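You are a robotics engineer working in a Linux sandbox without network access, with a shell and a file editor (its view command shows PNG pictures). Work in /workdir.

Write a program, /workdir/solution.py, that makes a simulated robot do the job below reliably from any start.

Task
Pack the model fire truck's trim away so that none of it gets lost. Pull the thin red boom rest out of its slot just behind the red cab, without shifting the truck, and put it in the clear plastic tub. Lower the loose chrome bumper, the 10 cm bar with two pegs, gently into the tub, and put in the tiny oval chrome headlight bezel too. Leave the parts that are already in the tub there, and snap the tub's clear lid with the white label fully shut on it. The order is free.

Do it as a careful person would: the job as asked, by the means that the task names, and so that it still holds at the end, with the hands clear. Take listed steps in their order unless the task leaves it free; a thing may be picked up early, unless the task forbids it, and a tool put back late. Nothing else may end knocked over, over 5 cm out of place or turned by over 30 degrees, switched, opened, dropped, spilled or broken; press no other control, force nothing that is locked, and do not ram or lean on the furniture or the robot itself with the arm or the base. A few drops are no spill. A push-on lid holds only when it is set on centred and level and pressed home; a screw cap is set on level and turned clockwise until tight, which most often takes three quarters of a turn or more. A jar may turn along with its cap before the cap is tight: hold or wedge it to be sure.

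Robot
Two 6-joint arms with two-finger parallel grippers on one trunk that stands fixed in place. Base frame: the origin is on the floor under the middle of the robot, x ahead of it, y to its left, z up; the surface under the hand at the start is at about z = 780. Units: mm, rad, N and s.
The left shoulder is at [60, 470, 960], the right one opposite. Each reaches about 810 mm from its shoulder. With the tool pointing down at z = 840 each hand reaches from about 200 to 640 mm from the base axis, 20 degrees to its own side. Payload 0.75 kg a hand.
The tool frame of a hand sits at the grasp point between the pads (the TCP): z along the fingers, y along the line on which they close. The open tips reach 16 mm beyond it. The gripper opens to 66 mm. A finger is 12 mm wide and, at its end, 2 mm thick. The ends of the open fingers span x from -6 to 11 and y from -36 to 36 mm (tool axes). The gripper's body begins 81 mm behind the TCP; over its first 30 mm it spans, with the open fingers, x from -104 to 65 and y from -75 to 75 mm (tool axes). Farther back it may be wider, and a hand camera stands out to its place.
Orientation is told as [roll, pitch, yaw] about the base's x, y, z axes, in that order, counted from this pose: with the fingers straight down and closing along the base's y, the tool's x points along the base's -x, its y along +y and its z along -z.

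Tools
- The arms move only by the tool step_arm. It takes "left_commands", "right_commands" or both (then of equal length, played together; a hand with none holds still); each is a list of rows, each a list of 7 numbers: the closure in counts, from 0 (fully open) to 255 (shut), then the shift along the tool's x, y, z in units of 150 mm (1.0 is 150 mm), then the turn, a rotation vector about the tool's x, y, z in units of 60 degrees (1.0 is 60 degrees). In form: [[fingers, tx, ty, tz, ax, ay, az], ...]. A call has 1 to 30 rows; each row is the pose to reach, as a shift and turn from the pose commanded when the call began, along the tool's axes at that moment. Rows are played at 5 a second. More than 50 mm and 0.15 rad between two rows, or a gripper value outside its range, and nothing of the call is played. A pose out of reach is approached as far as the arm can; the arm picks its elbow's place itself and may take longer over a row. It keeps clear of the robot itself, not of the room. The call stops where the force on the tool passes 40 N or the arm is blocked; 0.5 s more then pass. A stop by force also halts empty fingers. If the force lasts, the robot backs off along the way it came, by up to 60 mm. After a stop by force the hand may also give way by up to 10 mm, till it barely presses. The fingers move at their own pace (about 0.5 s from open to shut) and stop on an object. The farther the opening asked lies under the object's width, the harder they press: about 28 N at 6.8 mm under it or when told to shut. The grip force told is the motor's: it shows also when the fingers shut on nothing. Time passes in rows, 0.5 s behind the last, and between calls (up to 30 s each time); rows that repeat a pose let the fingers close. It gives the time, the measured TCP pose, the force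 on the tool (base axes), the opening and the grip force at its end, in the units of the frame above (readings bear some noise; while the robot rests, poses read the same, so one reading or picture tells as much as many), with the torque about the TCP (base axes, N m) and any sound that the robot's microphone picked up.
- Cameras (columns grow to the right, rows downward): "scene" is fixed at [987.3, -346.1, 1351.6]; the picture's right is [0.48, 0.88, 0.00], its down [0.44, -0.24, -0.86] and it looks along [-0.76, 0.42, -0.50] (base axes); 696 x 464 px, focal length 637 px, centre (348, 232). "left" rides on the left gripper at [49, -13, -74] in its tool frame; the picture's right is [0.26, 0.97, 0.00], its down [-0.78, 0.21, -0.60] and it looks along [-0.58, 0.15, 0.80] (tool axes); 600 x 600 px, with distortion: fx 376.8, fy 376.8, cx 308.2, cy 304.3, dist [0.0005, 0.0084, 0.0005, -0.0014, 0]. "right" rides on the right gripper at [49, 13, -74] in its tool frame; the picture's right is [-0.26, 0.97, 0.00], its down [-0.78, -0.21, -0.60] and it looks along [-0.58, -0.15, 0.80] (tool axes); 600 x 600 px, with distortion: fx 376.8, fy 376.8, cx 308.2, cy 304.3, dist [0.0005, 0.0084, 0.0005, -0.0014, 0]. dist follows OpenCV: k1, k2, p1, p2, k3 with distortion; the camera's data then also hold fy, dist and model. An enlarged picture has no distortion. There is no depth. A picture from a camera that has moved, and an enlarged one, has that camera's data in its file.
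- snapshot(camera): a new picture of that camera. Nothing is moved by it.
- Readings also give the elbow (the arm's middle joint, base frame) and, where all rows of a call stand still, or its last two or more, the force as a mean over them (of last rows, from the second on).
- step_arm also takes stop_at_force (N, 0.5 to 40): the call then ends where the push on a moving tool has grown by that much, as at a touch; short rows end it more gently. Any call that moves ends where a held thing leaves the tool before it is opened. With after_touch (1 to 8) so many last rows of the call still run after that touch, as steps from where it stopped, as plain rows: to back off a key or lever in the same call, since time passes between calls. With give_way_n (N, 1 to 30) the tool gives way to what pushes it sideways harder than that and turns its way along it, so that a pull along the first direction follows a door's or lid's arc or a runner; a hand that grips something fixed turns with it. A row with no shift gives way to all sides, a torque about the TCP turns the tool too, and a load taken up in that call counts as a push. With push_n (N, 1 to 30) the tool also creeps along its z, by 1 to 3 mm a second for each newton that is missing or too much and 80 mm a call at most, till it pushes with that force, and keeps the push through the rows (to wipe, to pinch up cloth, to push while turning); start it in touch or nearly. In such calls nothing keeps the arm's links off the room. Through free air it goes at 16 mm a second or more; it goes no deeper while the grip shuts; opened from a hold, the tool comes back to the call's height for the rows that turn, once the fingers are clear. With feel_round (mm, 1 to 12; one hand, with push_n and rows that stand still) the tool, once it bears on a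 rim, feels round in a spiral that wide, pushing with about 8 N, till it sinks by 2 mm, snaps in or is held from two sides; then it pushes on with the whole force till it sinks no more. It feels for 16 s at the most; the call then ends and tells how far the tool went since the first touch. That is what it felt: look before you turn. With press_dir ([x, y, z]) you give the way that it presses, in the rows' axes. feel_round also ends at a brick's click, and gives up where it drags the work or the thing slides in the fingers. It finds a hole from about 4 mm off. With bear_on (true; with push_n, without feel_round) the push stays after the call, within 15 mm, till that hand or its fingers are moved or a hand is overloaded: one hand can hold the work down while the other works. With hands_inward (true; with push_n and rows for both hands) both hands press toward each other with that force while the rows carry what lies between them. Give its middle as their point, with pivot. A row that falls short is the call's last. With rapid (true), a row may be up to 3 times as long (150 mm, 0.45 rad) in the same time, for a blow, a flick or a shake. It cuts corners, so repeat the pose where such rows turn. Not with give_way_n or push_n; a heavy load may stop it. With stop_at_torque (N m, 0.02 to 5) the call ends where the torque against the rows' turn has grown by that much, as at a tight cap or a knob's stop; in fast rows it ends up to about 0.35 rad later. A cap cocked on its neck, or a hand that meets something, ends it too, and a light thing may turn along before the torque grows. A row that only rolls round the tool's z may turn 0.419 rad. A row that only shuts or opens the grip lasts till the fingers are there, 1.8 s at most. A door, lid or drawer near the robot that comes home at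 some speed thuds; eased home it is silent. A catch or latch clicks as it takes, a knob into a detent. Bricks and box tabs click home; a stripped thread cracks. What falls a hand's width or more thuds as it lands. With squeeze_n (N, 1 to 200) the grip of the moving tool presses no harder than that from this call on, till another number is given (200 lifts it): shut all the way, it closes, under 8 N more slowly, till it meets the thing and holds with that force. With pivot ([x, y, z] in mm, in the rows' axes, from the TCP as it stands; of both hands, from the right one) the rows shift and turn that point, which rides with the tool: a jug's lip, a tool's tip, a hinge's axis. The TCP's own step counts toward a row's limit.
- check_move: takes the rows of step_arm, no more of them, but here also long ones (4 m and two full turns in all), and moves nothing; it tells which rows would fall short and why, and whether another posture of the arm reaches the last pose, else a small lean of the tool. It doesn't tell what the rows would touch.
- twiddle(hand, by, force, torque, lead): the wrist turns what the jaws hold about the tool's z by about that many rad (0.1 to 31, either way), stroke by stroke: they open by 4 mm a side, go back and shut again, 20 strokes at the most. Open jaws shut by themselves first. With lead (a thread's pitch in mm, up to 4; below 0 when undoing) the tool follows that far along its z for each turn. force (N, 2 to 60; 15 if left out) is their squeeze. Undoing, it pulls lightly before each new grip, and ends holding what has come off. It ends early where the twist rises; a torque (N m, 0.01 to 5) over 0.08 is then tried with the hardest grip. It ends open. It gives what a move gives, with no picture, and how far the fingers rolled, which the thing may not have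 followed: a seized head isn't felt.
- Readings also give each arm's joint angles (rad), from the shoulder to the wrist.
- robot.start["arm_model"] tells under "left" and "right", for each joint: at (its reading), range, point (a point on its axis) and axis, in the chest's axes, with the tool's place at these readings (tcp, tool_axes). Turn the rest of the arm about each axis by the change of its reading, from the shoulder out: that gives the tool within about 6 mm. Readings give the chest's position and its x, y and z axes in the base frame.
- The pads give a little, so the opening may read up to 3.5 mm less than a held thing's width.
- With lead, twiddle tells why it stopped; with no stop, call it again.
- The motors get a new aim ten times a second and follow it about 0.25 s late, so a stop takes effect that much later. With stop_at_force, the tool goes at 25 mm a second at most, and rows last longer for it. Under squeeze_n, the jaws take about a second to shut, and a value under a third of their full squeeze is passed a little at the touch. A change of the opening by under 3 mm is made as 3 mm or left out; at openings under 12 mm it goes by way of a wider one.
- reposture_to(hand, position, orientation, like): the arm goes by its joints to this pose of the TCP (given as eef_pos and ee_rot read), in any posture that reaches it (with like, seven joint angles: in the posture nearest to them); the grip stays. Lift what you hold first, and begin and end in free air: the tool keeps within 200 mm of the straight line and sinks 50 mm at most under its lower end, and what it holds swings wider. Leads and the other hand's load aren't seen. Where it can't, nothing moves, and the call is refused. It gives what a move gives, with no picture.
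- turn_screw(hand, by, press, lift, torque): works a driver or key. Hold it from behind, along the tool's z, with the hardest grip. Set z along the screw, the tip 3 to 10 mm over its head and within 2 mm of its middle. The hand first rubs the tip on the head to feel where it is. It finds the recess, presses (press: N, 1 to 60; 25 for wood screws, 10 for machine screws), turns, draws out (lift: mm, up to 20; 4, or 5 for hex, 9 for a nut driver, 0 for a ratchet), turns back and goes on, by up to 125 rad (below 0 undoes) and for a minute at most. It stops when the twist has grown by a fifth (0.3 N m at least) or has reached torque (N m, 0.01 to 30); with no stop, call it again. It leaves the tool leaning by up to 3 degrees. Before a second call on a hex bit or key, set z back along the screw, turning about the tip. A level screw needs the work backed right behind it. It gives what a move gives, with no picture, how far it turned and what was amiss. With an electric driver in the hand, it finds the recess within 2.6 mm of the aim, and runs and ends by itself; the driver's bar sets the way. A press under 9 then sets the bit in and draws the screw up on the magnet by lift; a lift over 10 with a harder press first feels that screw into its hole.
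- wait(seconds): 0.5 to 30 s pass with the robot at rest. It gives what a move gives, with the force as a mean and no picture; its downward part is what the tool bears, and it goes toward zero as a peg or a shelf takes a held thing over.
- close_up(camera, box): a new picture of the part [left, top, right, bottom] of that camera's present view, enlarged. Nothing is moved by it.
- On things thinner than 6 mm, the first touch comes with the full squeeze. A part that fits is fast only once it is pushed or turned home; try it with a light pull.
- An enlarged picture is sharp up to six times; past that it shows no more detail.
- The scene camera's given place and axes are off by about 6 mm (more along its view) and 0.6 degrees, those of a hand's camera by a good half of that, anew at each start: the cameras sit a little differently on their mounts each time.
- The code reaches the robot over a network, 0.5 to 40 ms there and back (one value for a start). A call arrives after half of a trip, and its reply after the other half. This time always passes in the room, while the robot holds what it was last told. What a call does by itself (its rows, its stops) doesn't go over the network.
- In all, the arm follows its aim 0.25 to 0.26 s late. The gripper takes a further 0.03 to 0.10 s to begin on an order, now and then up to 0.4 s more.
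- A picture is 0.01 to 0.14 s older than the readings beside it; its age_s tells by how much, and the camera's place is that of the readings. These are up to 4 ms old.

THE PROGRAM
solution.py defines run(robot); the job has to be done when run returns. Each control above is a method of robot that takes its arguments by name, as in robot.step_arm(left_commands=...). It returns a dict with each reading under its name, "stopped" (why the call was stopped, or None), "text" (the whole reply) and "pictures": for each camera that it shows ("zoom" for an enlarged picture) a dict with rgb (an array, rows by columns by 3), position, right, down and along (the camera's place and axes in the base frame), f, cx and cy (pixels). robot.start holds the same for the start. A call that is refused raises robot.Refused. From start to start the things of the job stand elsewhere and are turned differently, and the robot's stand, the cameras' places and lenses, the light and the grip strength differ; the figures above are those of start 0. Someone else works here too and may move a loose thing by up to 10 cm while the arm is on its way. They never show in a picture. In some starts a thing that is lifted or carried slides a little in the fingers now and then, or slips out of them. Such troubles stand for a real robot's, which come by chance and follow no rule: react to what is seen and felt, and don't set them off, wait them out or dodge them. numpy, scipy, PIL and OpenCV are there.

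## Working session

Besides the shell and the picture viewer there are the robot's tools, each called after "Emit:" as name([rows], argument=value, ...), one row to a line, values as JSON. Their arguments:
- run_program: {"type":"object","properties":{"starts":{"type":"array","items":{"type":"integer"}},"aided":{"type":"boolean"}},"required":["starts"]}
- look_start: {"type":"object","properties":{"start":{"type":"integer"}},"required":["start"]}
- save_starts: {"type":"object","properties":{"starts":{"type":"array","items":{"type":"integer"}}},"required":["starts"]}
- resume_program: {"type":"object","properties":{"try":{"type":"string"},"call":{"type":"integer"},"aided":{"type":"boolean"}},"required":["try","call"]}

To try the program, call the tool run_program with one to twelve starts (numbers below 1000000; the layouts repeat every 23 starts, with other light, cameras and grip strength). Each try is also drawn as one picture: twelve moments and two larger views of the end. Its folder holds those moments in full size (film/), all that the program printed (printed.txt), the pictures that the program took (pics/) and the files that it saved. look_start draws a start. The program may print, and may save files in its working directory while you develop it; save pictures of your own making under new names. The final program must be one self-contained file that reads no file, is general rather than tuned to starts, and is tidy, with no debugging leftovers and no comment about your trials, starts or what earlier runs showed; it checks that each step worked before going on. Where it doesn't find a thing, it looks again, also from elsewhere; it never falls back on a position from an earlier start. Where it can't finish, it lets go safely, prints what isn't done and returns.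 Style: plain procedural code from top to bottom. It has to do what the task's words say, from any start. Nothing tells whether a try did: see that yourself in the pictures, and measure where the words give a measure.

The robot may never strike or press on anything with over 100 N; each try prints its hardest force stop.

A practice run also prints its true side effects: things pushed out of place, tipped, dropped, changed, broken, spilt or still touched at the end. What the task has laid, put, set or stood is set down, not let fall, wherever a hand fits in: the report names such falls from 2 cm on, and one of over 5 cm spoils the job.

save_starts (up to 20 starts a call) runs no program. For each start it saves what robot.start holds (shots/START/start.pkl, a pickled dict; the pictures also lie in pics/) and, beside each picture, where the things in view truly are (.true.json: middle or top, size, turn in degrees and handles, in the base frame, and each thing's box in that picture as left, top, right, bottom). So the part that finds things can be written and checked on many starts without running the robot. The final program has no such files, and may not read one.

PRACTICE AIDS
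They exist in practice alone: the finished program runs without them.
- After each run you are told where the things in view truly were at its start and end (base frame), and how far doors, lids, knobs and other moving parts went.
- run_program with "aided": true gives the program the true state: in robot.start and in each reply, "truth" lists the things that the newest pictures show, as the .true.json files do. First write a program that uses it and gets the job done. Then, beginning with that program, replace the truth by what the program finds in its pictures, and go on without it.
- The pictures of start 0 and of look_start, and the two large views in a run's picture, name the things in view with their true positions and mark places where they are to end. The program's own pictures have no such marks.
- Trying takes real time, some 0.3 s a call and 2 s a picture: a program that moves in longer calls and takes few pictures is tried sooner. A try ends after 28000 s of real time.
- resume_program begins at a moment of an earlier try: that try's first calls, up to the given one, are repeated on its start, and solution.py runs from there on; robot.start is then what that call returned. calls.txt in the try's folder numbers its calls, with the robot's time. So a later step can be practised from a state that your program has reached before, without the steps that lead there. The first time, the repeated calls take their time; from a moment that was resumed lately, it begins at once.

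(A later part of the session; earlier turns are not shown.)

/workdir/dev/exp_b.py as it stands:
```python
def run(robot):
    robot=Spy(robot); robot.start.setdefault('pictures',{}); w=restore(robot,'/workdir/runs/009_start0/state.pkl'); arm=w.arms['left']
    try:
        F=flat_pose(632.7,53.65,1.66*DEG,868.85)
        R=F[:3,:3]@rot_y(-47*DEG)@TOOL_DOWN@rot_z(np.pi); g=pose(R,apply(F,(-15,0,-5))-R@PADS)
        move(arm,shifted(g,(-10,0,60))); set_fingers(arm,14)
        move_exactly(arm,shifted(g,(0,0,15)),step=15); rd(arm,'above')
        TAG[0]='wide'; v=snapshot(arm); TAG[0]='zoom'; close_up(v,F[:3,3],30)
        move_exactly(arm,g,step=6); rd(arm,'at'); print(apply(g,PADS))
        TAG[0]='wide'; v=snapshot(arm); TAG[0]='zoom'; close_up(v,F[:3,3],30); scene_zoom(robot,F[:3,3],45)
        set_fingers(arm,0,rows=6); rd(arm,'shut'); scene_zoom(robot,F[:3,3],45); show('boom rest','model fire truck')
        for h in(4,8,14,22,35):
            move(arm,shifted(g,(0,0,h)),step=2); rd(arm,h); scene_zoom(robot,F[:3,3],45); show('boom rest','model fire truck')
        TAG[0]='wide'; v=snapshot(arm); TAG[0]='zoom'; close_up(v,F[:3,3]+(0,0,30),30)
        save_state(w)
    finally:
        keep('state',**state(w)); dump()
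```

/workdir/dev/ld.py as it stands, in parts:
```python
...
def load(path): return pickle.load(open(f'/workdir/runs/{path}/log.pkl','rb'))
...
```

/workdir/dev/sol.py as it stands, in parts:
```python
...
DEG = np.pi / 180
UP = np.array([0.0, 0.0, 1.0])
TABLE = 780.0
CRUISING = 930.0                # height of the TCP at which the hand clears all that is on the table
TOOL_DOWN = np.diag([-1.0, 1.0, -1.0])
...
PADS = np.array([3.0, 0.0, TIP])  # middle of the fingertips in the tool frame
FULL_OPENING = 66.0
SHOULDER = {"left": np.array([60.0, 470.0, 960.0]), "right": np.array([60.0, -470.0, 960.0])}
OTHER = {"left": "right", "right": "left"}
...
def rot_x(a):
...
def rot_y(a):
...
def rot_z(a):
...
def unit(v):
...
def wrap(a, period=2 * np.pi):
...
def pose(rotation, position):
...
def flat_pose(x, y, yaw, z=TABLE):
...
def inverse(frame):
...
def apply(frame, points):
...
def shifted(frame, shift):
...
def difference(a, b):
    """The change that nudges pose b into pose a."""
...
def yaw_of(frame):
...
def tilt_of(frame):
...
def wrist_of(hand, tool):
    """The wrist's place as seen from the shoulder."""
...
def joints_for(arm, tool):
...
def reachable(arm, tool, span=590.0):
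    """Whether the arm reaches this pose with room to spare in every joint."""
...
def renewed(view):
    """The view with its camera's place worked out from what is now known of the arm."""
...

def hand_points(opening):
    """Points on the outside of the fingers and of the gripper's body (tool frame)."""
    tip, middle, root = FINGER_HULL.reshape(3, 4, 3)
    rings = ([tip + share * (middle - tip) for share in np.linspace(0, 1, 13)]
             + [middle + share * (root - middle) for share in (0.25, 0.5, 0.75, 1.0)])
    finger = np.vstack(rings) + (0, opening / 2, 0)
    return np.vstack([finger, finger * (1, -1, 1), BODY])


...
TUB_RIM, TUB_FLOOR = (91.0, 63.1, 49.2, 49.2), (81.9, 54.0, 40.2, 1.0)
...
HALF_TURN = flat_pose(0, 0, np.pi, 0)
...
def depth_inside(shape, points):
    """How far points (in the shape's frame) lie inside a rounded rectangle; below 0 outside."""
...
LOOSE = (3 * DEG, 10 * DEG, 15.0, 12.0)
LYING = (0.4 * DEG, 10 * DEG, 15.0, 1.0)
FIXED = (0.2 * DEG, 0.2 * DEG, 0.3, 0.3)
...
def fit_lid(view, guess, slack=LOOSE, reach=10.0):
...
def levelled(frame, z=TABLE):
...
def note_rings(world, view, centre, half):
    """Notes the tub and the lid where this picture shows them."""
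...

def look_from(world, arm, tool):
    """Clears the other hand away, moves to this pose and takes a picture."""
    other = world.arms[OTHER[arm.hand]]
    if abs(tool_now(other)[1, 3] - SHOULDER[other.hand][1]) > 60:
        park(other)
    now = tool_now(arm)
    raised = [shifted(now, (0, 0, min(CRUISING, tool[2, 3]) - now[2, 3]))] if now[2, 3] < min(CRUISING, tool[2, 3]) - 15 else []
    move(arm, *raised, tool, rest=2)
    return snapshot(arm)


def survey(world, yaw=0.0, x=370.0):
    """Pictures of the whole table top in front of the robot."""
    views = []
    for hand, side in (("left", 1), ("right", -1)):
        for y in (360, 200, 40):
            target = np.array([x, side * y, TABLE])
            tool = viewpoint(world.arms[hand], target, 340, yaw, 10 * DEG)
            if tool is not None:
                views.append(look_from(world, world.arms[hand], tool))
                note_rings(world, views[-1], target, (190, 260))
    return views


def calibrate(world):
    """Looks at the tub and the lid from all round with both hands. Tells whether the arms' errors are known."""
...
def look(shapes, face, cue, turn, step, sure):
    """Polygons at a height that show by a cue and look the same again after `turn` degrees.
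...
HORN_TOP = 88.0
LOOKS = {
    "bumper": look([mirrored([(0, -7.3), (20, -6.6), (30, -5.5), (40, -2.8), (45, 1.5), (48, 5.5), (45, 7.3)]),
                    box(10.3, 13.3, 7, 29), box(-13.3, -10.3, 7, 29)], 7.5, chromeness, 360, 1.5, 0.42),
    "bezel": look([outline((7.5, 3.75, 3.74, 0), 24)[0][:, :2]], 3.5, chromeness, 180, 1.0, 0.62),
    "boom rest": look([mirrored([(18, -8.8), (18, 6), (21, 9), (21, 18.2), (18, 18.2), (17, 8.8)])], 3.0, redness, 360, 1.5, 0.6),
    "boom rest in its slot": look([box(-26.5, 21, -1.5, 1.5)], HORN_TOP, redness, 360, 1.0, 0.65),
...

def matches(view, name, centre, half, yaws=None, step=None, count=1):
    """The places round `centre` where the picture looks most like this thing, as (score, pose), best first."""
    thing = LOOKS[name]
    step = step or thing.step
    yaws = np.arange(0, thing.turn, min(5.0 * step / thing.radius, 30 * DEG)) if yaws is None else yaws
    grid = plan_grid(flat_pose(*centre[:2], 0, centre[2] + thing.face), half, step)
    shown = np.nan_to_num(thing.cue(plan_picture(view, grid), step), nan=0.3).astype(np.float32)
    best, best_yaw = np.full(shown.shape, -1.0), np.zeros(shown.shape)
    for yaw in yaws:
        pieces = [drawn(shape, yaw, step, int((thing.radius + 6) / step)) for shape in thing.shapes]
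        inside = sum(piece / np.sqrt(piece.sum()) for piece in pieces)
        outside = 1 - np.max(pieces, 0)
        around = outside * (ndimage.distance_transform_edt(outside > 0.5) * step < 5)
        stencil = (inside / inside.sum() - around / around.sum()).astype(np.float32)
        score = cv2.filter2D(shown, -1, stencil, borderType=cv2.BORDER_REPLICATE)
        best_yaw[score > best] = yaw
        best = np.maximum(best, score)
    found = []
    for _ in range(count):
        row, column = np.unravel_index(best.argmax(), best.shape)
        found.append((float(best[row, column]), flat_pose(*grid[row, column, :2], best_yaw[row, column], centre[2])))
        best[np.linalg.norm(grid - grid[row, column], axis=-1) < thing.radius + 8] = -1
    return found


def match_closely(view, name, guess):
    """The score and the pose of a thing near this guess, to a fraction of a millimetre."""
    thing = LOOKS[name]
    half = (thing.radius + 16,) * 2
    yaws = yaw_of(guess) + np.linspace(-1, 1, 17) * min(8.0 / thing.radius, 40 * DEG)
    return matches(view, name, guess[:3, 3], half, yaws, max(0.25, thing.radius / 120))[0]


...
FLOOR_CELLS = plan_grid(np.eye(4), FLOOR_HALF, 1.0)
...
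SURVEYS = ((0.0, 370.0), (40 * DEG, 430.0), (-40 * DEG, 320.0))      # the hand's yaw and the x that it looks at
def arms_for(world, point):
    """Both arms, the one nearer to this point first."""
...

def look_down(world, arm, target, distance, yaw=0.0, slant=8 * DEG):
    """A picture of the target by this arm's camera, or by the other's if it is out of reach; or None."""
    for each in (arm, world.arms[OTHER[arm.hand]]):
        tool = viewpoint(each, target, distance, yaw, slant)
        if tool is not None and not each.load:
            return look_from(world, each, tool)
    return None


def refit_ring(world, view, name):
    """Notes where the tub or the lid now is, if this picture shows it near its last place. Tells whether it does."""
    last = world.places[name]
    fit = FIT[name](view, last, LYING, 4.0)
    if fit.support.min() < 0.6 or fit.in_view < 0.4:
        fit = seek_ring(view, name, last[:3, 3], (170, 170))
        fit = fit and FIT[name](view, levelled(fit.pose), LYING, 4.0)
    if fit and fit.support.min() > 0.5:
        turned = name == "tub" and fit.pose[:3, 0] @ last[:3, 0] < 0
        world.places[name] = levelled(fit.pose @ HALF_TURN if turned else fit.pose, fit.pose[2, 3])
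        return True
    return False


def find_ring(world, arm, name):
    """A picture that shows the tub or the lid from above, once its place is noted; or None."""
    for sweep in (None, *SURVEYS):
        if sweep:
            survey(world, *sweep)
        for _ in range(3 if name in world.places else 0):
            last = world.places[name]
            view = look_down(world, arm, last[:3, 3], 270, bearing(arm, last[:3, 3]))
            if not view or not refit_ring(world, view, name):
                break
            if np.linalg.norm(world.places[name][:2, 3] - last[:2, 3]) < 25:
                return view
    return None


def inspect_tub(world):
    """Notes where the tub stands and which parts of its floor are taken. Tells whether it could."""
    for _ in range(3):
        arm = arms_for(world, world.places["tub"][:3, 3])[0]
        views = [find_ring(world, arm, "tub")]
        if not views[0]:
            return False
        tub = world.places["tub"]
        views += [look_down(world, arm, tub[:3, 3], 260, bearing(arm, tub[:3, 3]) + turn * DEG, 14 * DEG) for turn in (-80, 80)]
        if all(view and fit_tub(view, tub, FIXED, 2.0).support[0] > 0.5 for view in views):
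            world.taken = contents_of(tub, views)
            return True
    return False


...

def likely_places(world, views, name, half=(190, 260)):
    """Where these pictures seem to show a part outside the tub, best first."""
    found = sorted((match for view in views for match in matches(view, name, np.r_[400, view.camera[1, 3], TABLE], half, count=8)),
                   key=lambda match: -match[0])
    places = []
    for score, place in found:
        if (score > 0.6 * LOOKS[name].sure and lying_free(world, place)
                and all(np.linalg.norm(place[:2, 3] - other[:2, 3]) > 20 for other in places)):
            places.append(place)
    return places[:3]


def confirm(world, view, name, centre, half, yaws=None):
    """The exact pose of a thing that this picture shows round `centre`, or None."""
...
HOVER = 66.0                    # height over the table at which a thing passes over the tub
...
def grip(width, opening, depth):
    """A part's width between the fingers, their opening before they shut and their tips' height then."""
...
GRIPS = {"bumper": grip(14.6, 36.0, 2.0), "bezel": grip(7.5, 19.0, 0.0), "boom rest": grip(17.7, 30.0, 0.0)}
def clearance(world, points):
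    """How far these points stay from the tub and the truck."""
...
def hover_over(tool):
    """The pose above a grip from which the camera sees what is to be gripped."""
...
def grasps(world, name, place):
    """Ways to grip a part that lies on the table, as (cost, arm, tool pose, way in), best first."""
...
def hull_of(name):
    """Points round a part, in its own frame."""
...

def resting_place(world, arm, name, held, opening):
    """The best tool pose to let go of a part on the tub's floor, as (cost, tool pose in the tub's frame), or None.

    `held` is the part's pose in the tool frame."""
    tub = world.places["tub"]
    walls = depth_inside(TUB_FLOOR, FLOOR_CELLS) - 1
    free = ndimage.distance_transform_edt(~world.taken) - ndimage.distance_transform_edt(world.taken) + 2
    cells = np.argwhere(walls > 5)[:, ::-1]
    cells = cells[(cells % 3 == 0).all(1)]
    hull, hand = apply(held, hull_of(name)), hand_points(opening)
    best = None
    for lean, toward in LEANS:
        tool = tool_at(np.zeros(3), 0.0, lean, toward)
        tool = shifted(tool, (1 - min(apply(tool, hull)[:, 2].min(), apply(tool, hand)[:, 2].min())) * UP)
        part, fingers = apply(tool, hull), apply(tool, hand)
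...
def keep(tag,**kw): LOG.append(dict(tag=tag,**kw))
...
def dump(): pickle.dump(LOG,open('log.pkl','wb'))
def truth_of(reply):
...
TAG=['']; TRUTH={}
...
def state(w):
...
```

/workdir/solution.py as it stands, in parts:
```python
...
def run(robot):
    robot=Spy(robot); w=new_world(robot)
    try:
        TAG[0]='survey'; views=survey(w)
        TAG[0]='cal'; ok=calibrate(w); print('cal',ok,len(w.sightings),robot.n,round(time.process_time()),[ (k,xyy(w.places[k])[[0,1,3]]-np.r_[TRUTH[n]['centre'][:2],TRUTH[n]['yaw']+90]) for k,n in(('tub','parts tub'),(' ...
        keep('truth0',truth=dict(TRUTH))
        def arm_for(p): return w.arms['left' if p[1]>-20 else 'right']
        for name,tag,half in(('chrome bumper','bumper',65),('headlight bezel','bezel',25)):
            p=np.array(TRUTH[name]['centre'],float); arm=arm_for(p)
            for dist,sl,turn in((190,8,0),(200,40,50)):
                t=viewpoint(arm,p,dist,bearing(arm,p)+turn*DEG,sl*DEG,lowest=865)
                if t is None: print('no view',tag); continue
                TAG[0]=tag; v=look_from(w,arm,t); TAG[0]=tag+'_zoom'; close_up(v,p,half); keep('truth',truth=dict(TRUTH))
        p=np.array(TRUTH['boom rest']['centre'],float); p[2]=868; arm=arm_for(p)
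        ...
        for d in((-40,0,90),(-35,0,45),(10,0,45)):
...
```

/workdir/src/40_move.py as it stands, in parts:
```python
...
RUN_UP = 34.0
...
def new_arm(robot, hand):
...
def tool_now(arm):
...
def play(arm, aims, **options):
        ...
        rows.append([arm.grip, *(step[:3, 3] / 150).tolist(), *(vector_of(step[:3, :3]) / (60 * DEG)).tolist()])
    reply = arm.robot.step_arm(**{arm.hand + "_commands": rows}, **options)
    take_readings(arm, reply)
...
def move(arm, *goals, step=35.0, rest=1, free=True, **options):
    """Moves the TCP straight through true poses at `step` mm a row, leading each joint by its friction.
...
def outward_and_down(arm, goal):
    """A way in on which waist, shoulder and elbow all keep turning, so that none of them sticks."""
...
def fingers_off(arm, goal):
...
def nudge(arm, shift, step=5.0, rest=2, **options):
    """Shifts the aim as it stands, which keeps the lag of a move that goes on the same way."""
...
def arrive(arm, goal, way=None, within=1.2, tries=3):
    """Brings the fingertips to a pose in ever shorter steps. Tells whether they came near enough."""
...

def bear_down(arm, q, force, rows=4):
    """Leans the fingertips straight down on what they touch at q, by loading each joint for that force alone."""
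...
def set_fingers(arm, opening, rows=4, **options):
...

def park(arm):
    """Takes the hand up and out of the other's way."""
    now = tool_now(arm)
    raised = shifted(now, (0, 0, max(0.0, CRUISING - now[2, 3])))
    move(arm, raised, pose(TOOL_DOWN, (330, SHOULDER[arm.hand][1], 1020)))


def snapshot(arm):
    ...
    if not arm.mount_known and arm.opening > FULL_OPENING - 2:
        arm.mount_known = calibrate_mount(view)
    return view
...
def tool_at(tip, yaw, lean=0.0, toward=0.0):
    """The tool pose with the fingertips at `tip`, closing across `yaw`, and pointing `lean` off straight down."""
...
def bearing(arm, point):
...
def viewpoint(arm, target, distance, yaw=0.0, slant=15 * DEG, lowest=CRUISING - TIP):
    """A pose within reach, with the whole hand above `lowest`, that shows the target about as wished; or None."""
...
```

View /workdir/dev/m1.png

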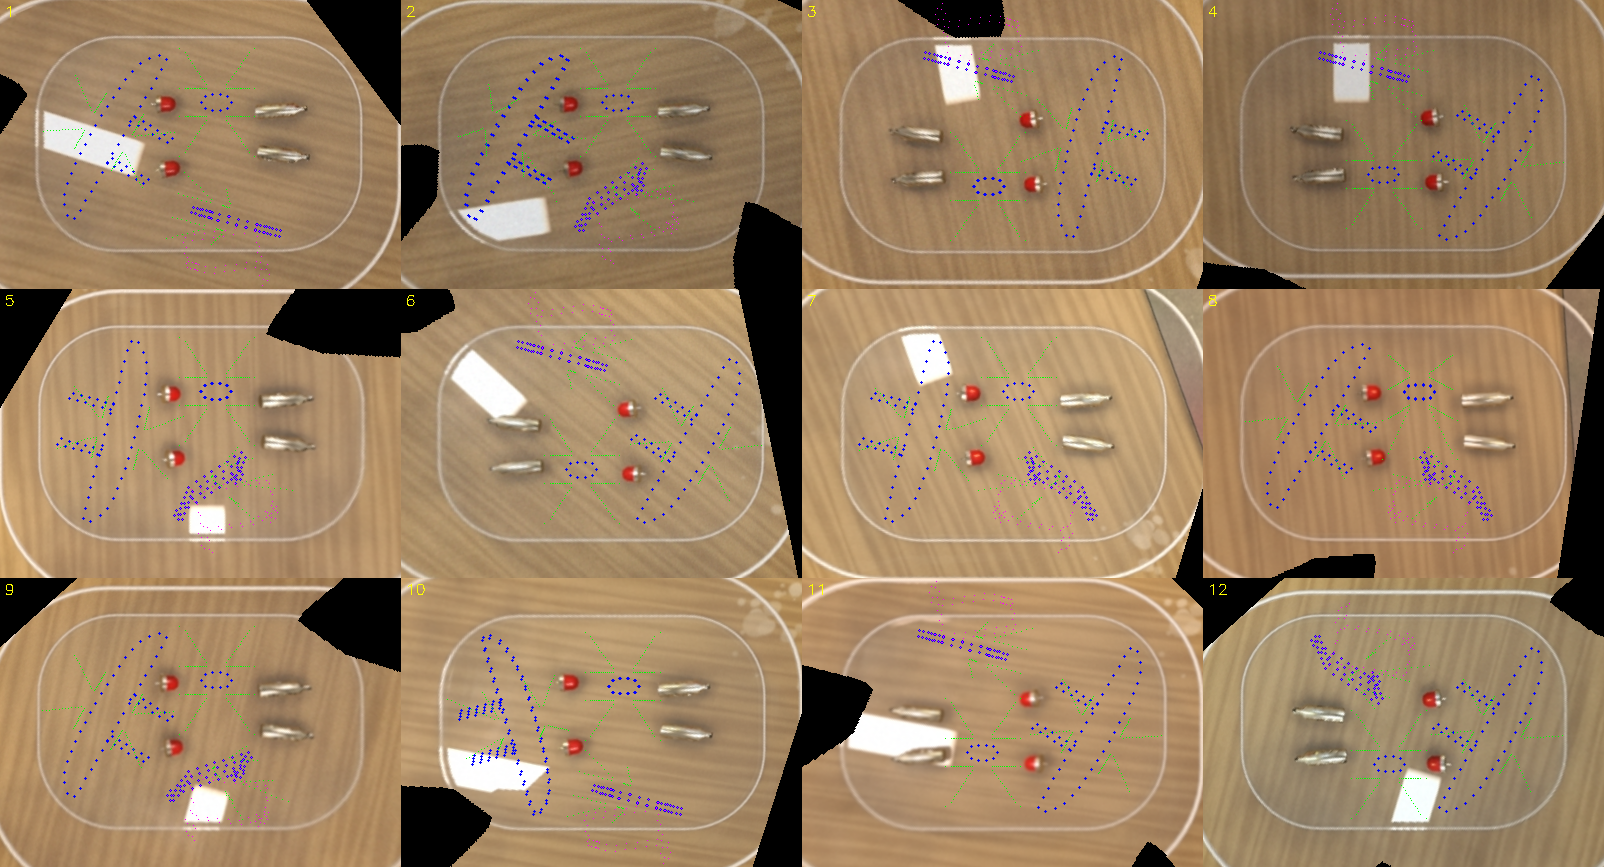

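```bash
cd /workdir; python3 - <<'E'
p='/workdir/src/75_plan.py'; s=open(p).read()
s=s.replace("ndimage.distance_transform_edt(world.taken) + 2","ndimage.distance_transform_edt(world.taken)")
s=s.replace("walls = depth_inside(TUB_FLOOR, FLOOR_CELLS) - 1","walls = depth_inside(TUB_FLOOR, FLOOR_CELLS)")
s=s.replace('''def resting_place(world, arm, name, held, opening):
    """The best tool pose to let go of a part on the tub's floor, as (cost, tool pose in the tub's frame), or None.

    `held` is the part's pose in the tool frame."""
    tub = world.places["tub"]
''','''def load_of(name, tool, place, width):
    """A thing between the fingers: its pose in the tool frame, its width and the opening that frees it."""
    return SimpleNamespace(name=name, held=inverse(tool) @ place, width=width, release=max(width + 7, 13.0))


def resting_place(world, arm, load):
    """The best tool pose to let go of a part on the tub's floor, as (cost, tool pose in the tub's frame), or None."""
    tub, name, held = world.places["tub"], load.name, load.held
''')
s=s.replace("hand_points(opening)\n    best","hand_points(load.release)\n    best")
open(p,'w').write(s)

p='/workdir/src/70_seek.py'; s=open(p).read()
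s=s.replace('''def look_down(world, arm, target, distance, yaw=0.0, slant=8 * DEG):''','''def look_down(world, arm, target, distance, turn=0.0, slant=8 * DEG):''')
s=s.replace("viewpoint(each, target, distance, yaw, slant)","viewpoint(each, target, distance, bearing(each, target) + turn, slant)")
s=s.replace("270, bearing(arm, last[:3, 3]))","270)").replace("260, bearing(arm, tub[:3, 3]) + turn * DEG, 14","260, turn * DEG, 14")
open(p,'w').write(s)

p='/workdir/src/40_move.py'; s=open(p).read()
s=s.replace('''def park(arm):
    """Takes the hand up and out of the other's way."""
    now = tool_now(arm)
    raised = shifted(now, (0, 0, max(0.0, CRUISING - now[2, 3])))
    move(arm, raised, pose(TOOL_DOWN, (330, SHOULDER[arm.hand][1], 1020)))
''','''def travel(arm, goal, height=CRUISING, **options):
    """Goes to a pose by way of this height, unless it is close by. Gives the reason for a stop, if any."""
    now = tool_now(arm)
    far = np.linalg.norm(goal[:2, 3] - now[:2, 3]) > 25 or np.linalg.norm(difference(goal, now)[:3]) > 25 * DEG
    over = [shifted(end, (height - end[2, 3]) * UP) for end in (now, goal) if far and end[2, 3] < height - 5]
    return move(arm, *over, goal, rest=2, **options)


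def park(arm):
    """Takes the hand out of the other's way; with something in it, no higher than it has to."""
    height = CRUISING - 30 if arm.load else 1020
    travel(arm, pose(TOOL_DOWN, (330, SHOULDER[arm.hand][1], height)), min(height, CRUISING))
''')
open(p,'w').write(s)

p='/workdir/src/50_calib.py'; s=open(p).read()
a=s.index('def look_from'); b=s.index('def survey')
s=s[:a]+'''def make_way(world, arm):
    other = world.arms[OTHER[arm.hand]]
    if abs(tool_now(other)[1, 3] - SHOULDER[other.hand][1]) > 60:
        park(other)


def look_from(world, arm, tool):
    """Clears the other hand away, goes to this pose and takes a picture past the open fingers."""
    make_way(world, arm)
    travel(arm, tool)
    if arm.opening < FULL_OPENING - 2:
        set_fingers(arm, FULL_OPENING)
    return snapshot(arm)


'''+s[b:]
s=s.replace("            if tool is not None:\n                views.append","            if tool is not None and not world.arms[hand].load:\n                views.append")
s=s.replace('''                note_rings(world, views[-1], target, (190, 260))
    return views''','''                note_rings(world, views[-1], target, (190, 260))
    world.views = views''')
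open(p,'w').write(s)
E
cat > src/80_parts.py <<'E'


# ---------------------------------------------------------------- packing the parts

SLOT_TILT, PLATE = 47 * DEG, 3.0


def holding(arm):
    """Whether the fingers' opening still is that of their load; if not, the load is given up."""
    if arm.load and not max(0.6 * arm.load.width, arm.load.width - 4.5) < arm.opening < arm.load.width + 3.5:
        arm.load = None
    return arm.load is not None


def take(arm, name, place, width):
    """Shuts the fingers on a thing. Tells whether they hold it."""
    set_fingers(arm, 0.0, rows=6)
    arm.load = load_of(name, tool_now(arm), place, width)
    return holding(arm)


def let_go(arm, opening):
    """Opens the fingers a little and draws them straight up."""
    set_fingers(arm, opening)
    arm.load = None
    now = tool_now(arm)
    move(arm, shifted(now, 12 * UP), step=4, rest=0, free=False)
    move(arm, shifted(now, max(30.0, TABLE + HOVER + 10 - apply(now, PADS)[2]) * UP), step=15)


def best_grasp(world, name, place):
    """The arm, tool pose and way in that suit both the grip and the setting down; or None."""
    best = None
    for tried, (cost, arm, tool, way) in enumerate(grasps(world, name, place)[:12]):
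        if best and (tried > 3 or cost > best[0]):
            break
        spot = resting_place(world, arm, load_of(name, tool, place, GRIPS[name].width))
        if spot and (not best or cost + spot[0] < best[0]):
            best = (cost + spot[0], arm, tool, way)
    return best and best[1:]


def grip_lying(world, name, place):
    """Grips a part that lies on the table at about this place, after a last look. Gives the arm that holds it, or None."""
    for _ in range(4):
        plan = best_grasp(world, name, place)
        if not plan:
            return None
        arm, tool, way = plan
        seen = confirm(world, look_from(world, arm, hover_over(tool)), name, place[:3, 3], (110, 110))
        if seen is None:
            return None
        turn = wrap(yaw_of(seen) - yaw_of(place), LOOKS[name].turn)
        seen, planned = flat_pose(*seen[:2, 3], yaw_of(place) + turn), place
        place = world.last_seen[name] = seen
        if np.linalg.norm(seen[:2, 3] - planned[:2, 3]) < 4 and abs(turn) < 10 * DEG:
            tool = seen @ inverse(planned) @ tool
            set_fingers(arm, GRIPS[name].opening)
            if arrive(arm, shifted(tool, 1.5 * UP), way, tries=2):
                nudge(arm, (-1.5 if GRIPS[name].depth else -3.5) * UP, step=2)
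                if take(arm, name, place, GRIPS[name].width):
                    arm.load.held[1, 3] = 0.0
                    return arm
            let_go(arm, GRIPS[name].opening)
    return None


def slot_grasp(slot):
    """The tool pose that pinches the boom rest's near horn, slanting in from the front with the camera on top."""
    rotation = slot[:3, :3] @ rot_y(-SLOT_TILT) @ TOOL_DOWN @ rot_z(np.pi)
    return pose(rotation, apply(slot, (-13.5, 0, HORN_TOP - 5)) - rotation @ PADS)


def see_slot(world, slot, back, up):
    """Looks along the boom rest from this far behind and above its grip. Gives the arm and the slot's pose, or None for it."""
    arm = arms_for(world, slot[:3, 3])[0]
    tool = slot_grasp(slot)
    tool = shifted(tool, up * UP - back * slot[:3, 0] - arm.mount[1, 3] * tool[:3, 1])
    view = look_from(world, arm, tool)
    return arm, confirm(world, view, "boom rest in its slot", slot[:3, 3], (90, 130), np.arange(-30, 31, 5) * DEG)


def find_truck(world):
    """Notes where the boom rest stands on the truck, which is beside the cab's red roof. Tells whether it does."""
    for sweep in (None, *SURVEYS[1:]):
        if sweep:
            survey(world, *sweep)
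        score, cab = max((matches(view, "cab", np.r_[650, view.camera[1, 3], TABLE], (130, 300), [0.0])[0]
                          for view in world.views), key=lambda match: match[0])
        for side in (-60, 60) if score > LOOKS["cab"].sure else ():
            slot = see_slot(world, shifted(cab, (18, side, 0)), 40, 90)[1]
            if slot is not None and 35 < np.linalg.norm(slot[:2, 3] - cab[:2, 3]) < 120:
                world.truck = slot
                return True
    return False


def grip_in_slot(world):
    """Pinches the boom rest where it stands, after a last look. Gives the arm that holds it, or None."""
    for _ in range(3):
        planned = world.truck
        arm, slot = see_slot(world, planned, 35, 50)
        if slot is None:
            return None
        world.truck = slot
        if np.linalg.norm(slot[:2, 3] - planned[:2, 3]) < 4:
            set_fingers(arm, 14.0)
            tool = slot_grasp(slot)
            upright = slot @ pose(rot_x(np.pi / 2), (0, PLATE / 2, HORN_TOP - 18.2))
            if arrive(arm, tool, unit(0.6 * slot[:3, 0] - 0.8 * UP), tries=2) and take(arm, "boom rest", upright, PLATE):
                return arm
            let_go(arm, 14.0)
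    return None


def carrying_height(arm, tool):
    """The TCP's height at which the load, held like this, passes over the tub."""
    lowest = apply(tool @ arm.load.held, hull_of(arm.load.name))[:, 2].min()
    return TABLE + HOVER + tool[2, 3] - lowest


def lift_clear(world, arm):
    """Draws the load straight up, slowly at first, and then away from the truck. Tells whether it is still held."""
    start = tool_now(arm)
    in_slot = start[2, 3] > TABLE + HOVER
    move(arm, shifted(start, (30 if in_slot else 10) * UP), step=2.5 if in_slot else 4.0, rest=0, free=False)
    if in_slot and holding(arm):
        move(arm, shifted(start, 42 * UP), shifted(start, 42 * UP - 100 * world.truck[:3, 0]), step=12)
    return holding(arm)


def stow(world, arm):
    """Lifts the load, lowers it to a free spot of the tub's floor and lets go. Tells whether it got there."""
    spot = resting_place(world, arm, arm.load)
    if not lift_clear(world, arm):
        return False
    for _ in range(4):
        if spot:
            tool = world.places["tub"] @ spot[1]
            height = max(carrying_height(arm, each) for each in (tool, tool_now(arm)))
            travel(arm, shifted(tool, (height - tool[2, 3]) * UP), height, step=20)
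            if not holding(arm):
                return False
            if fit_tub(snapshot(arm), world.places["tub"], FIXED, 2.0).support[0] > 0.5:
                there = arrive(arm, shifted(tool, 1.0 * UP), -UP, within=2.5, tries=1)
                if not holding(arm):
                    return False
                if there or abs(fingers_off(arm, tool)[2]) < 12:
                    nudge(arm, -2.0 * UP, step=1.0)
                    let_go(arm, arm.load.release)
                    return True
        if not inspect_tub(world) or not holding(arm):
            return False
        spot = resting_place(world, arm, arm.load)
    return False


def pick(world, name):
    """Grips the part: where it was last seen, else wherever a new search shows it. Gives the arm, or None."""
    if name not in world.last_seen and name == "boom rest":
        return grip_in_slot(world) or (grip_in_slot(world) if find_truck(world) else None)
    for sweep in (None, *SURVEYS):
        if sweep:
            survey(world, *sweep)
        elif name in world.last_seen:
            place = world.last_seen[name][:3, 3]
            view = look_down(world, arms_for(world, place)[0], place, 300)
            world.views = [view] if view else []
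        for place in likely_places(world, world.views, name):
            arm = grip_lying(world, name, place)
            if arm:
                return arm
    return None


def pack(world, name):
    """Puts one part into the tub. Tells whether it is then seen there."""
    before = ndimage.binary_dilation(world.taken, iterations=3)
    for _ in range(5):
        arm = pick(world, name)
        if arm:
            stow(world, arm)
            world.last_seen[name] = levelled(tool_now(arm))
            put_back(world, arm)
        if inspect_tub(world) and np.sum(world.taken & ~before) > 50:
            return True
        if not arm:
            break
    return False


def put_back(world, arm):
    """Sets a load that is still in the hand down on a clear part of the table."""
    if holding(arm):
        tool = tool_now(arm)
        tool[:2, 3] = 350, SHOULDER[arm.hand][1] * 0.7
        lowest = apply(tool @ arm.load.held, hull_of(arm.load.name))[:, 2].min()
        tool = shifted(tool, (TABLE + 1 - lowest) * UP)
        travel(arm, shifted(tool, RUN_UP * UP))
        arrive(arm, tool, -UP, tries=1)
        world.last_seen[arm.load.name] = levelled(tool)
        let_go(arm, arm.load.release if holding(arm) else FULL_OPENING)
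E
cat > src/85_lid.py <<'E'


# ---------------------------------------------------------------- the lid
# Heights of the lid's underside over the table: lying loose on the rim, and pressed home.

LID_LOOSE, LID_HOME = 48.3, 44.3
LID_RIM, RIM_WIDTH = 61.5, 7.6
PINCHES = [(abs(along) / 18 + abs(lean) / 7, tool_at(np.array([along, side * LID_RIM, 2 + 5 * abs(np.sin(lean * DEG))]), yaw, lean * DEG))
           for side in (1, -1) for along in (0, 18, -18, 36, -36) for lean in (0, 8, -8, 15, -15, 22, -22) for yaw in (0.0, np.pi)]


def strain(arm, tool):
    """How awkward a pose is for the arm, with room to rise from it; infinite beyond its reach."""
    if not (reachable(arm, tool) and reachable(arm, shifted(tool, 30 * UP))):
        return np.inf
    return max(np.linalg.norm(wrist_of(arm.hand, tool)) - 555, 0) / 15 + 0.2 * abs(joints_for(arm, tool)[5])


def seat_for(world, arm, held):
    """The lid's pose over the tub, turned the way that suits the arm better, and the strain of setting it there."""
    seats = [world.places["tub"] @ turn for turn in (np.eye(4), HALF_TURN)]
    return min(((seat, strain(arm, shifted(seat, LID_LOOSE * UP) @ inverse(held))) for seat in seats), key=lambda each: each[1])


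def best_pinch(world):
    """The arm and the tool pose in the lid's frame that suit both lifting the lid and setting it on; or None."""
    lid, hand, options = world.places["lid"], hand_points(24.0), []
    for arm in world.arms.values():
        for cost, pinch in PINCHES:
            tool = lid @ pinch
            cost += strain(arm, tool) + 2 * seat_for(world, arm, inverse(pinch))[1]
            if np.isfinite(cost) and lid[2, 3] < TABLE + 20:
                way = outward_and_down(arm, tool)
                cost += max(6 - clearance(world, np.vstack([apply(shifted(tool, -back * way), hand) for back in (0, 17, RUN_UP)])), 0) * 3
            options.append((cost, arm, pinch))
    cost, arm, pinch = min(options, key=lambda option: option[0])
    return (arm, pinch) if cost < 40 else None


def grip_lid(world):
    """Pinches the lid by its rim, after a last look. Gives the arm that holds it, or None."""
    for _ in range(3):
        plan = best_pinch(world)
        if not plan:
            return None
        arm, pinch = plan
        planned = world.places["lid"]
        tool = planned @ pinch
        view = look_from(world, arm, shifted(tool, (HOVER + 14) * UP + 10 * tool[:3, 0] * (1, 1, 0)))
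        fit = fit_lid(view, planned, LYING, 4.0)
        if fit.support.min() < 0.5:
            return None
        lid = world.places["lid"] = fit.pose
        if np.linalg.norm(lid[:2, 3] - planned[:2, 3]) < 5:
            set_fingers(arm, 24.0)
            if arrive(arm, lid @ pinch, tries=2) and take(arm, "lid", lid, RIM_WIDTH):
                return arm
            let_go(arm, 24.0)
    return None


def watch_tub(world, arm):
    """Brings this hand's camera to see the tub at a slant from its own side, clear of the other hand's work."""
    target = world.places["tub"][:3, 3] + 30 * UP
    tool = viewpoint(arm, target, 310, -np.sign(SHOULDER[arm.hand][1]) * 80 * DEG, 45 * DEG)
    if tool is None:
        return False
    travel(arm, tool)
    if arm.opening < FULL_OPENING - 2:
        set_fingers(arm, FULL_OPENING)
    return True


def see_lid(watcher, guess):
    """The lid's pose near this guess as the watching hand sees it, and the picture; None for a lid not seen."""
    view = snapshot(watcher)
    fit = fit_lid(view, guess)
    fit = fit_lid(view, fit.pose, reach=3.0)
    return (fit.pose if fit.support.min() > 0.4 else None), view


def set_lid_on(world, arm):
    """Carries the lid over the tub and lays it on the rim, steered by the other hand's camera. Tells whether it did."""
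    watcher = world.arms[OTHER[arm.hand]]
    start = tool_now(arm)
    move(arm, shifted(start, 12 * UP), step=4, rest=0, free=False)
    aside = shifted(start, (TABLE + HOVER + 6 - world.places["lid"][2, 3]) * UP)
    move(arm, aside, step=12)
    for _ in range(3):
        if not (holding(arm) and watch_tub(world, watcher) and refit_ring(world, snapshot(watcher), "tub")):
            return False
        seat, effort = seat_for(world, arm, arm.load.held)
        if not np.isfinite(effort):
            return False
        move(arm, shifted(seat, (HOVER + 6) * UP) @ inverse(arm.load.held), step=20, rest=2)
        for _ in range(5):
            lid, view = see_lid(watcher, tool_now(arm) @ arm.load.held) if holding(arm) else (None, None)
            if lid is None or fit_tub(view, seat, FIXED, 2.0).support.max() < 0.3:
                break
            arm.load.held = inverse(tool_now(arm)) @ lid
            off = inverse(seat) @ lid
            if np.abs(apply(off, CORNERS) - CORNERS - (LID_LOOSE + 3) * UP).max(0) @ (1, 1, 0.3) < 2.0:
                move(arm, shifted(tool_now(arm), (LID_LOOSE - 1.3 - off[2, 3]) * UP), step=2.5, rest=2, free=False)
                if not holding(arm):
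                    return False
                let_go(arm, 14.0)
                return True
            arrive(arm, shifted(seat, (LID_LOOSE + 3) * UP) @ inverse(arm.load.held), within=0.8, tries=2)
        if holding(arm):
            move(arm, shifted(tool_now(arm), 20 * UP), aside, step=20)
    return False


CORNERS = np.array([(x, y, 0.0) for x in (-75, 75) for y in (-50, 50)])


def lid_on_tub(world, watcher):
    """The lid's pose in the tub's frame, if the watching hand sees it on the tub; else None."""
    tub = world.places["tub"]
    view = snapshot(watcher)
    fit = max((fit_lid(view, shifted(tub @ turn, 46 * UP)) for turn in (np.eye(4), HALF_TURN)), key=lambda fit: fit.support.min())
    fit = fit_lid(view, fit.pose, reach=3.0)
    if fit.support.min() < 0.4:
        return None
    world.places["lid"] = fit.pose
    return inverse(tub) @ fit.pose


def press_lid(world, arm):
    """Presses on the lid's middle with shut fingers, harder and harder, till it snaps. Tells whether it was heard to."""
    top = world.places["lid"][:3, 3] + 1.5 * UP
    tools = [tool_at(top, bearing(arm, top), lean * DEG, bearing(arm, top)) for lean in (0, 8, 16, 24)]
    tool = min(tools, key=lambda each: strain(arm, each) + 8 * (1 + each[2, 2]))
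    travel(arm, shifted(tool, 50 * UP))
    set_fingers(arm, 0.0)
    snapped = False
    if arrive(arm, shifted(tool, 2 * UP), within=2.0):
        move(arm, shifted(tool, -2 * UP), step=2, free=False)
        for force in range(4, 40, 3):
            stopped = bear_down(arm, arm.q, force)
            snapped = "heard: snap" in arm.reply["text"]
            if stopped or snapped:
                break
        bear_down(arm, arm.q, 1.0)
    move(arm, shifted(tool, 60 * UP), step=10)
    return snapped


def shut_tub(world):
    """Sets the lid on and presses it home. Tells whether it is seen to be shut."""
    presser, watcher = arms_for(world, world.places["tub"][:3, 3])
    for _ in range(4):
        if not find_ring(world, arms_for(world, world.places["lid"][:3, 3])[0], "lid"):
            return False
        arm = grip_lid(world)
        if not arm or not set_lid_on(world, arm):
            continue
        if arm is watcher:
            park(arm)
            park(presser)
        else:
            park(watcher)
        watch_tub(world, watcher)
        lid_on_tub(world, watcher)
        snapped = press_lid(world, presser)
        park(presser)
        lid = lid_on_tub(world, watcher)
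        return snapped and lid is not None
    return False
E
cat > src/90_main.py <<'E'


# ---------------------------------------------------------------- the job

def get_bearings(world):
    """Finds the tub, the lid and the truck, and learns the arms' errors. Tells whether the work can begin."""
    for sweep in SURVEYS:
        survey(world, *sweep)
        if len(world.places) == 2:
            return calibrate(world) and find_truck(world) and inspect_tub(world)
    return False


def run(robot):
    world = SimpleNamespace(robot=robot, arms={hand: new_arm(robot, hand) for hand in SHOULDER},
                            places={}, sightings=[], views=[], last_seen={}, truck=None, taken=None)
    undone = ["bumper", "boom rest", "bezel", "lid"]
    if get_bearings(world):
        views = [renewed(view) for view in world.views]
        for name in ("bumper", "boom rest", "bezel"):
            world.views = views
            if pack(world, name):
                undone.remove(name)
        if shut_tub(world):
            undone.remove("lid")
    for arm in world.arms.values():
        park(arm)
    print("Not done: " + ", ".join(undone) if undone else "The trim is in the tub and the lid is shut.")
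E
cat > dev/trace.py <<'E'


# ---- tracing (development only)
import functools
SPY=[None]; WORLD=[None]; DEPTH=[0]
def brief(x):
    if isinstance(x,np.ndarray):
        if x.shape==(4,4): return '<%.1f %.1f %.1f y%.1f t%.1f>'%(*x[:3,3],yaw_of(x)/DEG,min(tilt_of(x),np.pi-tilt_of(x))/DEG)
        return str(np.round(x,1)) if x.size<8 else 'arr'
    if isinstance(x,SimpleNamespace): return getattr(x,'hand',None) or ('view' if hasattr(x,'rgb') else '' if hasattr(x,'places') else 'fit%s %.2f'%(np.round(x.support,2),x.in_view) if hasattr(x,'support') else 'ns')
    if isinstance(x,(tuple,list)): return '('+' '.join(brief(y) for y in x[:4])+')'
    if isinstance(x,(float,np.floating)): return '%.2f'%x
    return str(x)
def out(*a): LINES.append('%4d %5.0fs '%(SPY[0].n,SPY[0].t)+' '*DEPTH[0]+' '.join(str(x) for x in a))
LINES=[]
def traced(name,after=None,args=True):
    f=globals()[name]
    def g(*a,**k):
        if a and hasattr(a[0],'places'): WORLD[0]=a[0]
        old=TAG[0]; TAG[0]=name if name in TAGGED else old; DEPTH[0]+=1
        try: r=f(*a,**k)
        finally: DEPTH[0]-=1; TAG[0]=old
        out(name,' '.join(brief(x) for x in a) if args else '','->',brief(r),after(r,*a) if after else '')
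        return r
    globals()[name]=g
TAGGED={'survey','calibrate','find_ring','inspect_tub','grip_lying','grip_in_slot','find_truck','stow','grip_lid','set_lid_on','lid_on_tub','pick'}
def tip(arm): return 'tip %s open %.1f F %s'%(np.round(apply(tool_now(arm),PADS),1),arm.opening,np.round(arm.force))
for n in('survey','calibrate','find_ring','find_truck','likely_places','confirm','match_closely','best_grasp','grip_lying','grip_in_slot','stow','pick','pack','best_pinch','grip_lid','set_lid_on','lid_on_tub','press_lid','shut_tub','lift_clear'): traced(n)
traced('refit_ring',lambda r,w,v,n:brief(w.places[n]))
traced('inspect_tub',lambda r,w:(w.taken.sum() if w.taken is not None else '',keep('taken',taken=w.taken,tub=w.places['tub'])))
traced('take',lambda r,a,*x:tip(a)); traced('let_go',lambda r,a,*x:tip(a))
traced('arrive',lambda r,a,g,*x:'off %s F %s'%(np.round(fingers_off(a,g),1),np.round(a.force)))
traced('bear_down',lambda r,a,*x:tip(a))
traced('see_lid',lambda r,*x:brief(inverse(WORLD[0].places['tub'])@r[0]) if r[0] is not None else '')
_fit_tub=fit_tub
def fit_tub(view,guess,slack=LOOSE,reach=8.0):
    r=_fit_tub(view,guess,slack,reach)
    if slack is FIXED: out('tub there?',brief(r))
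    return r
WATCH=('chrome bumper','headlight bezel','boom rest','parts tub','tub lid','model fire truck')
class Spy2:
    def __init__(s,r): s.r=r; s.start=r.start; s.Refused=r.Refused; TRUTH.update(truth_of(r.start)); s.n=0; s.t=0; SPY[0]=s
    def __getattr__(s,k):
        f=getattr(s.r,k)
        def g(**kw):
            x=f(**kw); s.n+=1
            if isinstance(x,dict):
                s.t=x.get('time_s',s.t)
                for n,t in truth_of(x).items():
                    o=TRUTH.get(n)
                    if n in WATCH and k!='step_arm' and o and (np.abs(np.subtract(o['centre'],t['centre'])).max()>1.5 or abs(o['yaw']-t['yaw'])>2): out('   TRUTH',n,t['centre'],t['yaw'],t['tilt']); TRUTH[n]=t
                    elif not o: TRUTH[n]=t
                if k=='step_arm':
                    extra=[l for l in x['text'].split('\n') if any(w in l.lower() for w in('sound','reach','click','thud','short','slid','heard'))]
                    if x['stopped'] or extra: out('   !! stopped',x['stopped'],extra)
            return x
        return g
_run=run
def run(robot):
    try: _run(Spy2(robot))
    finally:
        open('trace.txt','w').write('\n'.join(LINES)+'\n')
        if WORLD[0]: keep('state',**state(WORLD[0]))
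        dump(); print('\n'.join(l[:150] for l in LINES if '!!' in l)[-600:])
E
cat > dev/build.sh <<'E'
#!/bin/bash
# usage: build.sh [experiment.py ...]
cd /workdir
if [ -n "$1" ]; then (cat src/*.py dev/devlog.py; for f in "$@"; do cat dev/$f; done) > solution.py; else cat src/*.py > solution.py; fi
cat src/*.py dev/devlog.py > dev/sol.py
python3 -m py_compile solution.py && wc -l solution.py
E
sed -i 's/^def matches(view/def matches(view/' src/60_parts.py; dev/build.sh trace.py; python3 -m pyflakes solution.py 2>/dev/null | head
```

```text
1608 solution.py
```

Emit:
run_program(starts=[0], aided=true)

```text
start 0: the program ran to its end; ended at 775 s after 461 calls; force stops 0; side effects: parts tub/cap is still touched; picture: runs/021_start0/film.png
truly, at the start (base frame, mm): boom rest middle [638.0, 53.0, 854.0], turned -89.0 degrees; parts tub middle [414.0, 41.0, 805.0], turned -124.0 degrees; chrome bumper middle [376.0, 179.0, 792.0], turned -89.0 degrees; headlight bezel middle [433.0, 264.0, 782.0], turned -26.0 degrees; roof beacon middle [419.0, 23.0, 786.0], turned -128.0 degrees; tub lid middle [380.0, -150.0, 783.0], turned -90.0 degrees; model extinguisher middle [376.0, 61.0, 785.0], turned -118.0 degrees; roof beacon middle [439.0, 48.0, 786.0], turned -128.0 degrees; model extinguisher middle [389.0, 78.0, 785.0], turned -128.0 degrees; model fire truck middle [640.0, -49.0, 824.0], turned -89.0 degrees; rear left wheel middle [608.0, -175.0, 804.0], turned to -0.0 degrees (shut 0.0, open 360.0); front left wheel middle [595.0, 104.0, 804.0], turned to -0.0 degrees (shut 0.0, open 360.0); truck cab middle [637.0, 128.0, 841.0], turned -89.0 degrees; front right wheel middle [679.0, 106.0, 804.0], turned to -0.0 degrees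 (shut 0.0, open 360.0)
truly, at the end (base frame, mm): boom rest middle [369.0, 6.0, 783.0], turned -120.0 degrees; parts tub middle [404.0, 21.0, 805.0], turned -124.0 degrees; chrome bumper middle [437.0, -1.0, 794.0], turned 176.0 degrees; headlight bezel middle [410.0, 47.0, 783.0], turned -34.0 degrees; tub lid middle [326.0, -410.0, 889.0], turned -90.0 degrees; wax tin middle [555.0, -480.0, 787.0], turned -90.0 degrees; cement brush middle [545.0, -661.0, 783.0], turned -92.0 degrees; dusting brush middle [507.0, -684.0, 785.0], turned -89.0 degrees; wide paint brush middle [580.0, -662.0, 784.0], turned -86.0 degrees; fine paint brush middle [612.0, -661.0, 783.0], turned -89.0 degrees; mixing cup middle [670.0, -570.0, 801.0], turned -90.0 degrees; mixing cup middle [695.0, -640.0, 801.0], turned -90.0 degrees
truly, parts that move: rear left wheel turns from 0 (shut) to 360 (open) degrees: -0 at the start, -0 to 5.5 on the way, 5.5 at the end; front left wheel turns from 0 (shut) to 360 (open) degrees: -0 at the start, -1.9 to 5.6 on the way, -1.9 at the end; front right wheel turns from 0 (shut) to 360 (open) degrees: -0 at the start, -1.9 to 5.6 on the way, -1.9 at the end; clothes peg leg turns from 0 (shut) to 14 (open) degrees: -0 at the start, -0 to -0 on the way, -0 at the end; clothes peg leg turns from 0 (shut) to 14 (open) degrees: -0 at the start, -0 to -0 on the way, -0 at the end; clothes peg leg turns from 0 (shut) to 14 (open) degrees: -0 at the start, -0 to -0 on the way, -0 at the end; clothes peg leg turns from 0 (shut) to 14 (open) degrees: -0 at the start, -0 to -0 on the way, -0 at the end
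Not done: lid
3   574s       !! stopped None ['right hand out of reach, approached as far as the arm can: row 1 (row 1: the arm would meet the other arm; short b
 335   575s       !! stopped None ['left hand out of reach, approached as far as the arm can: row 1 (row 1: the arm would meet the other arm; short by
 336   576s       !! stopped None ['right hand out of reach, approached as far as the arm can: row 1 (row 1: the arm would meet the other arm; short b
 348   592s       !! stopped None ['left hand out of reach, approached as far as the arm can: row 5 (row 5: the arm would meet the other arm; short by
```

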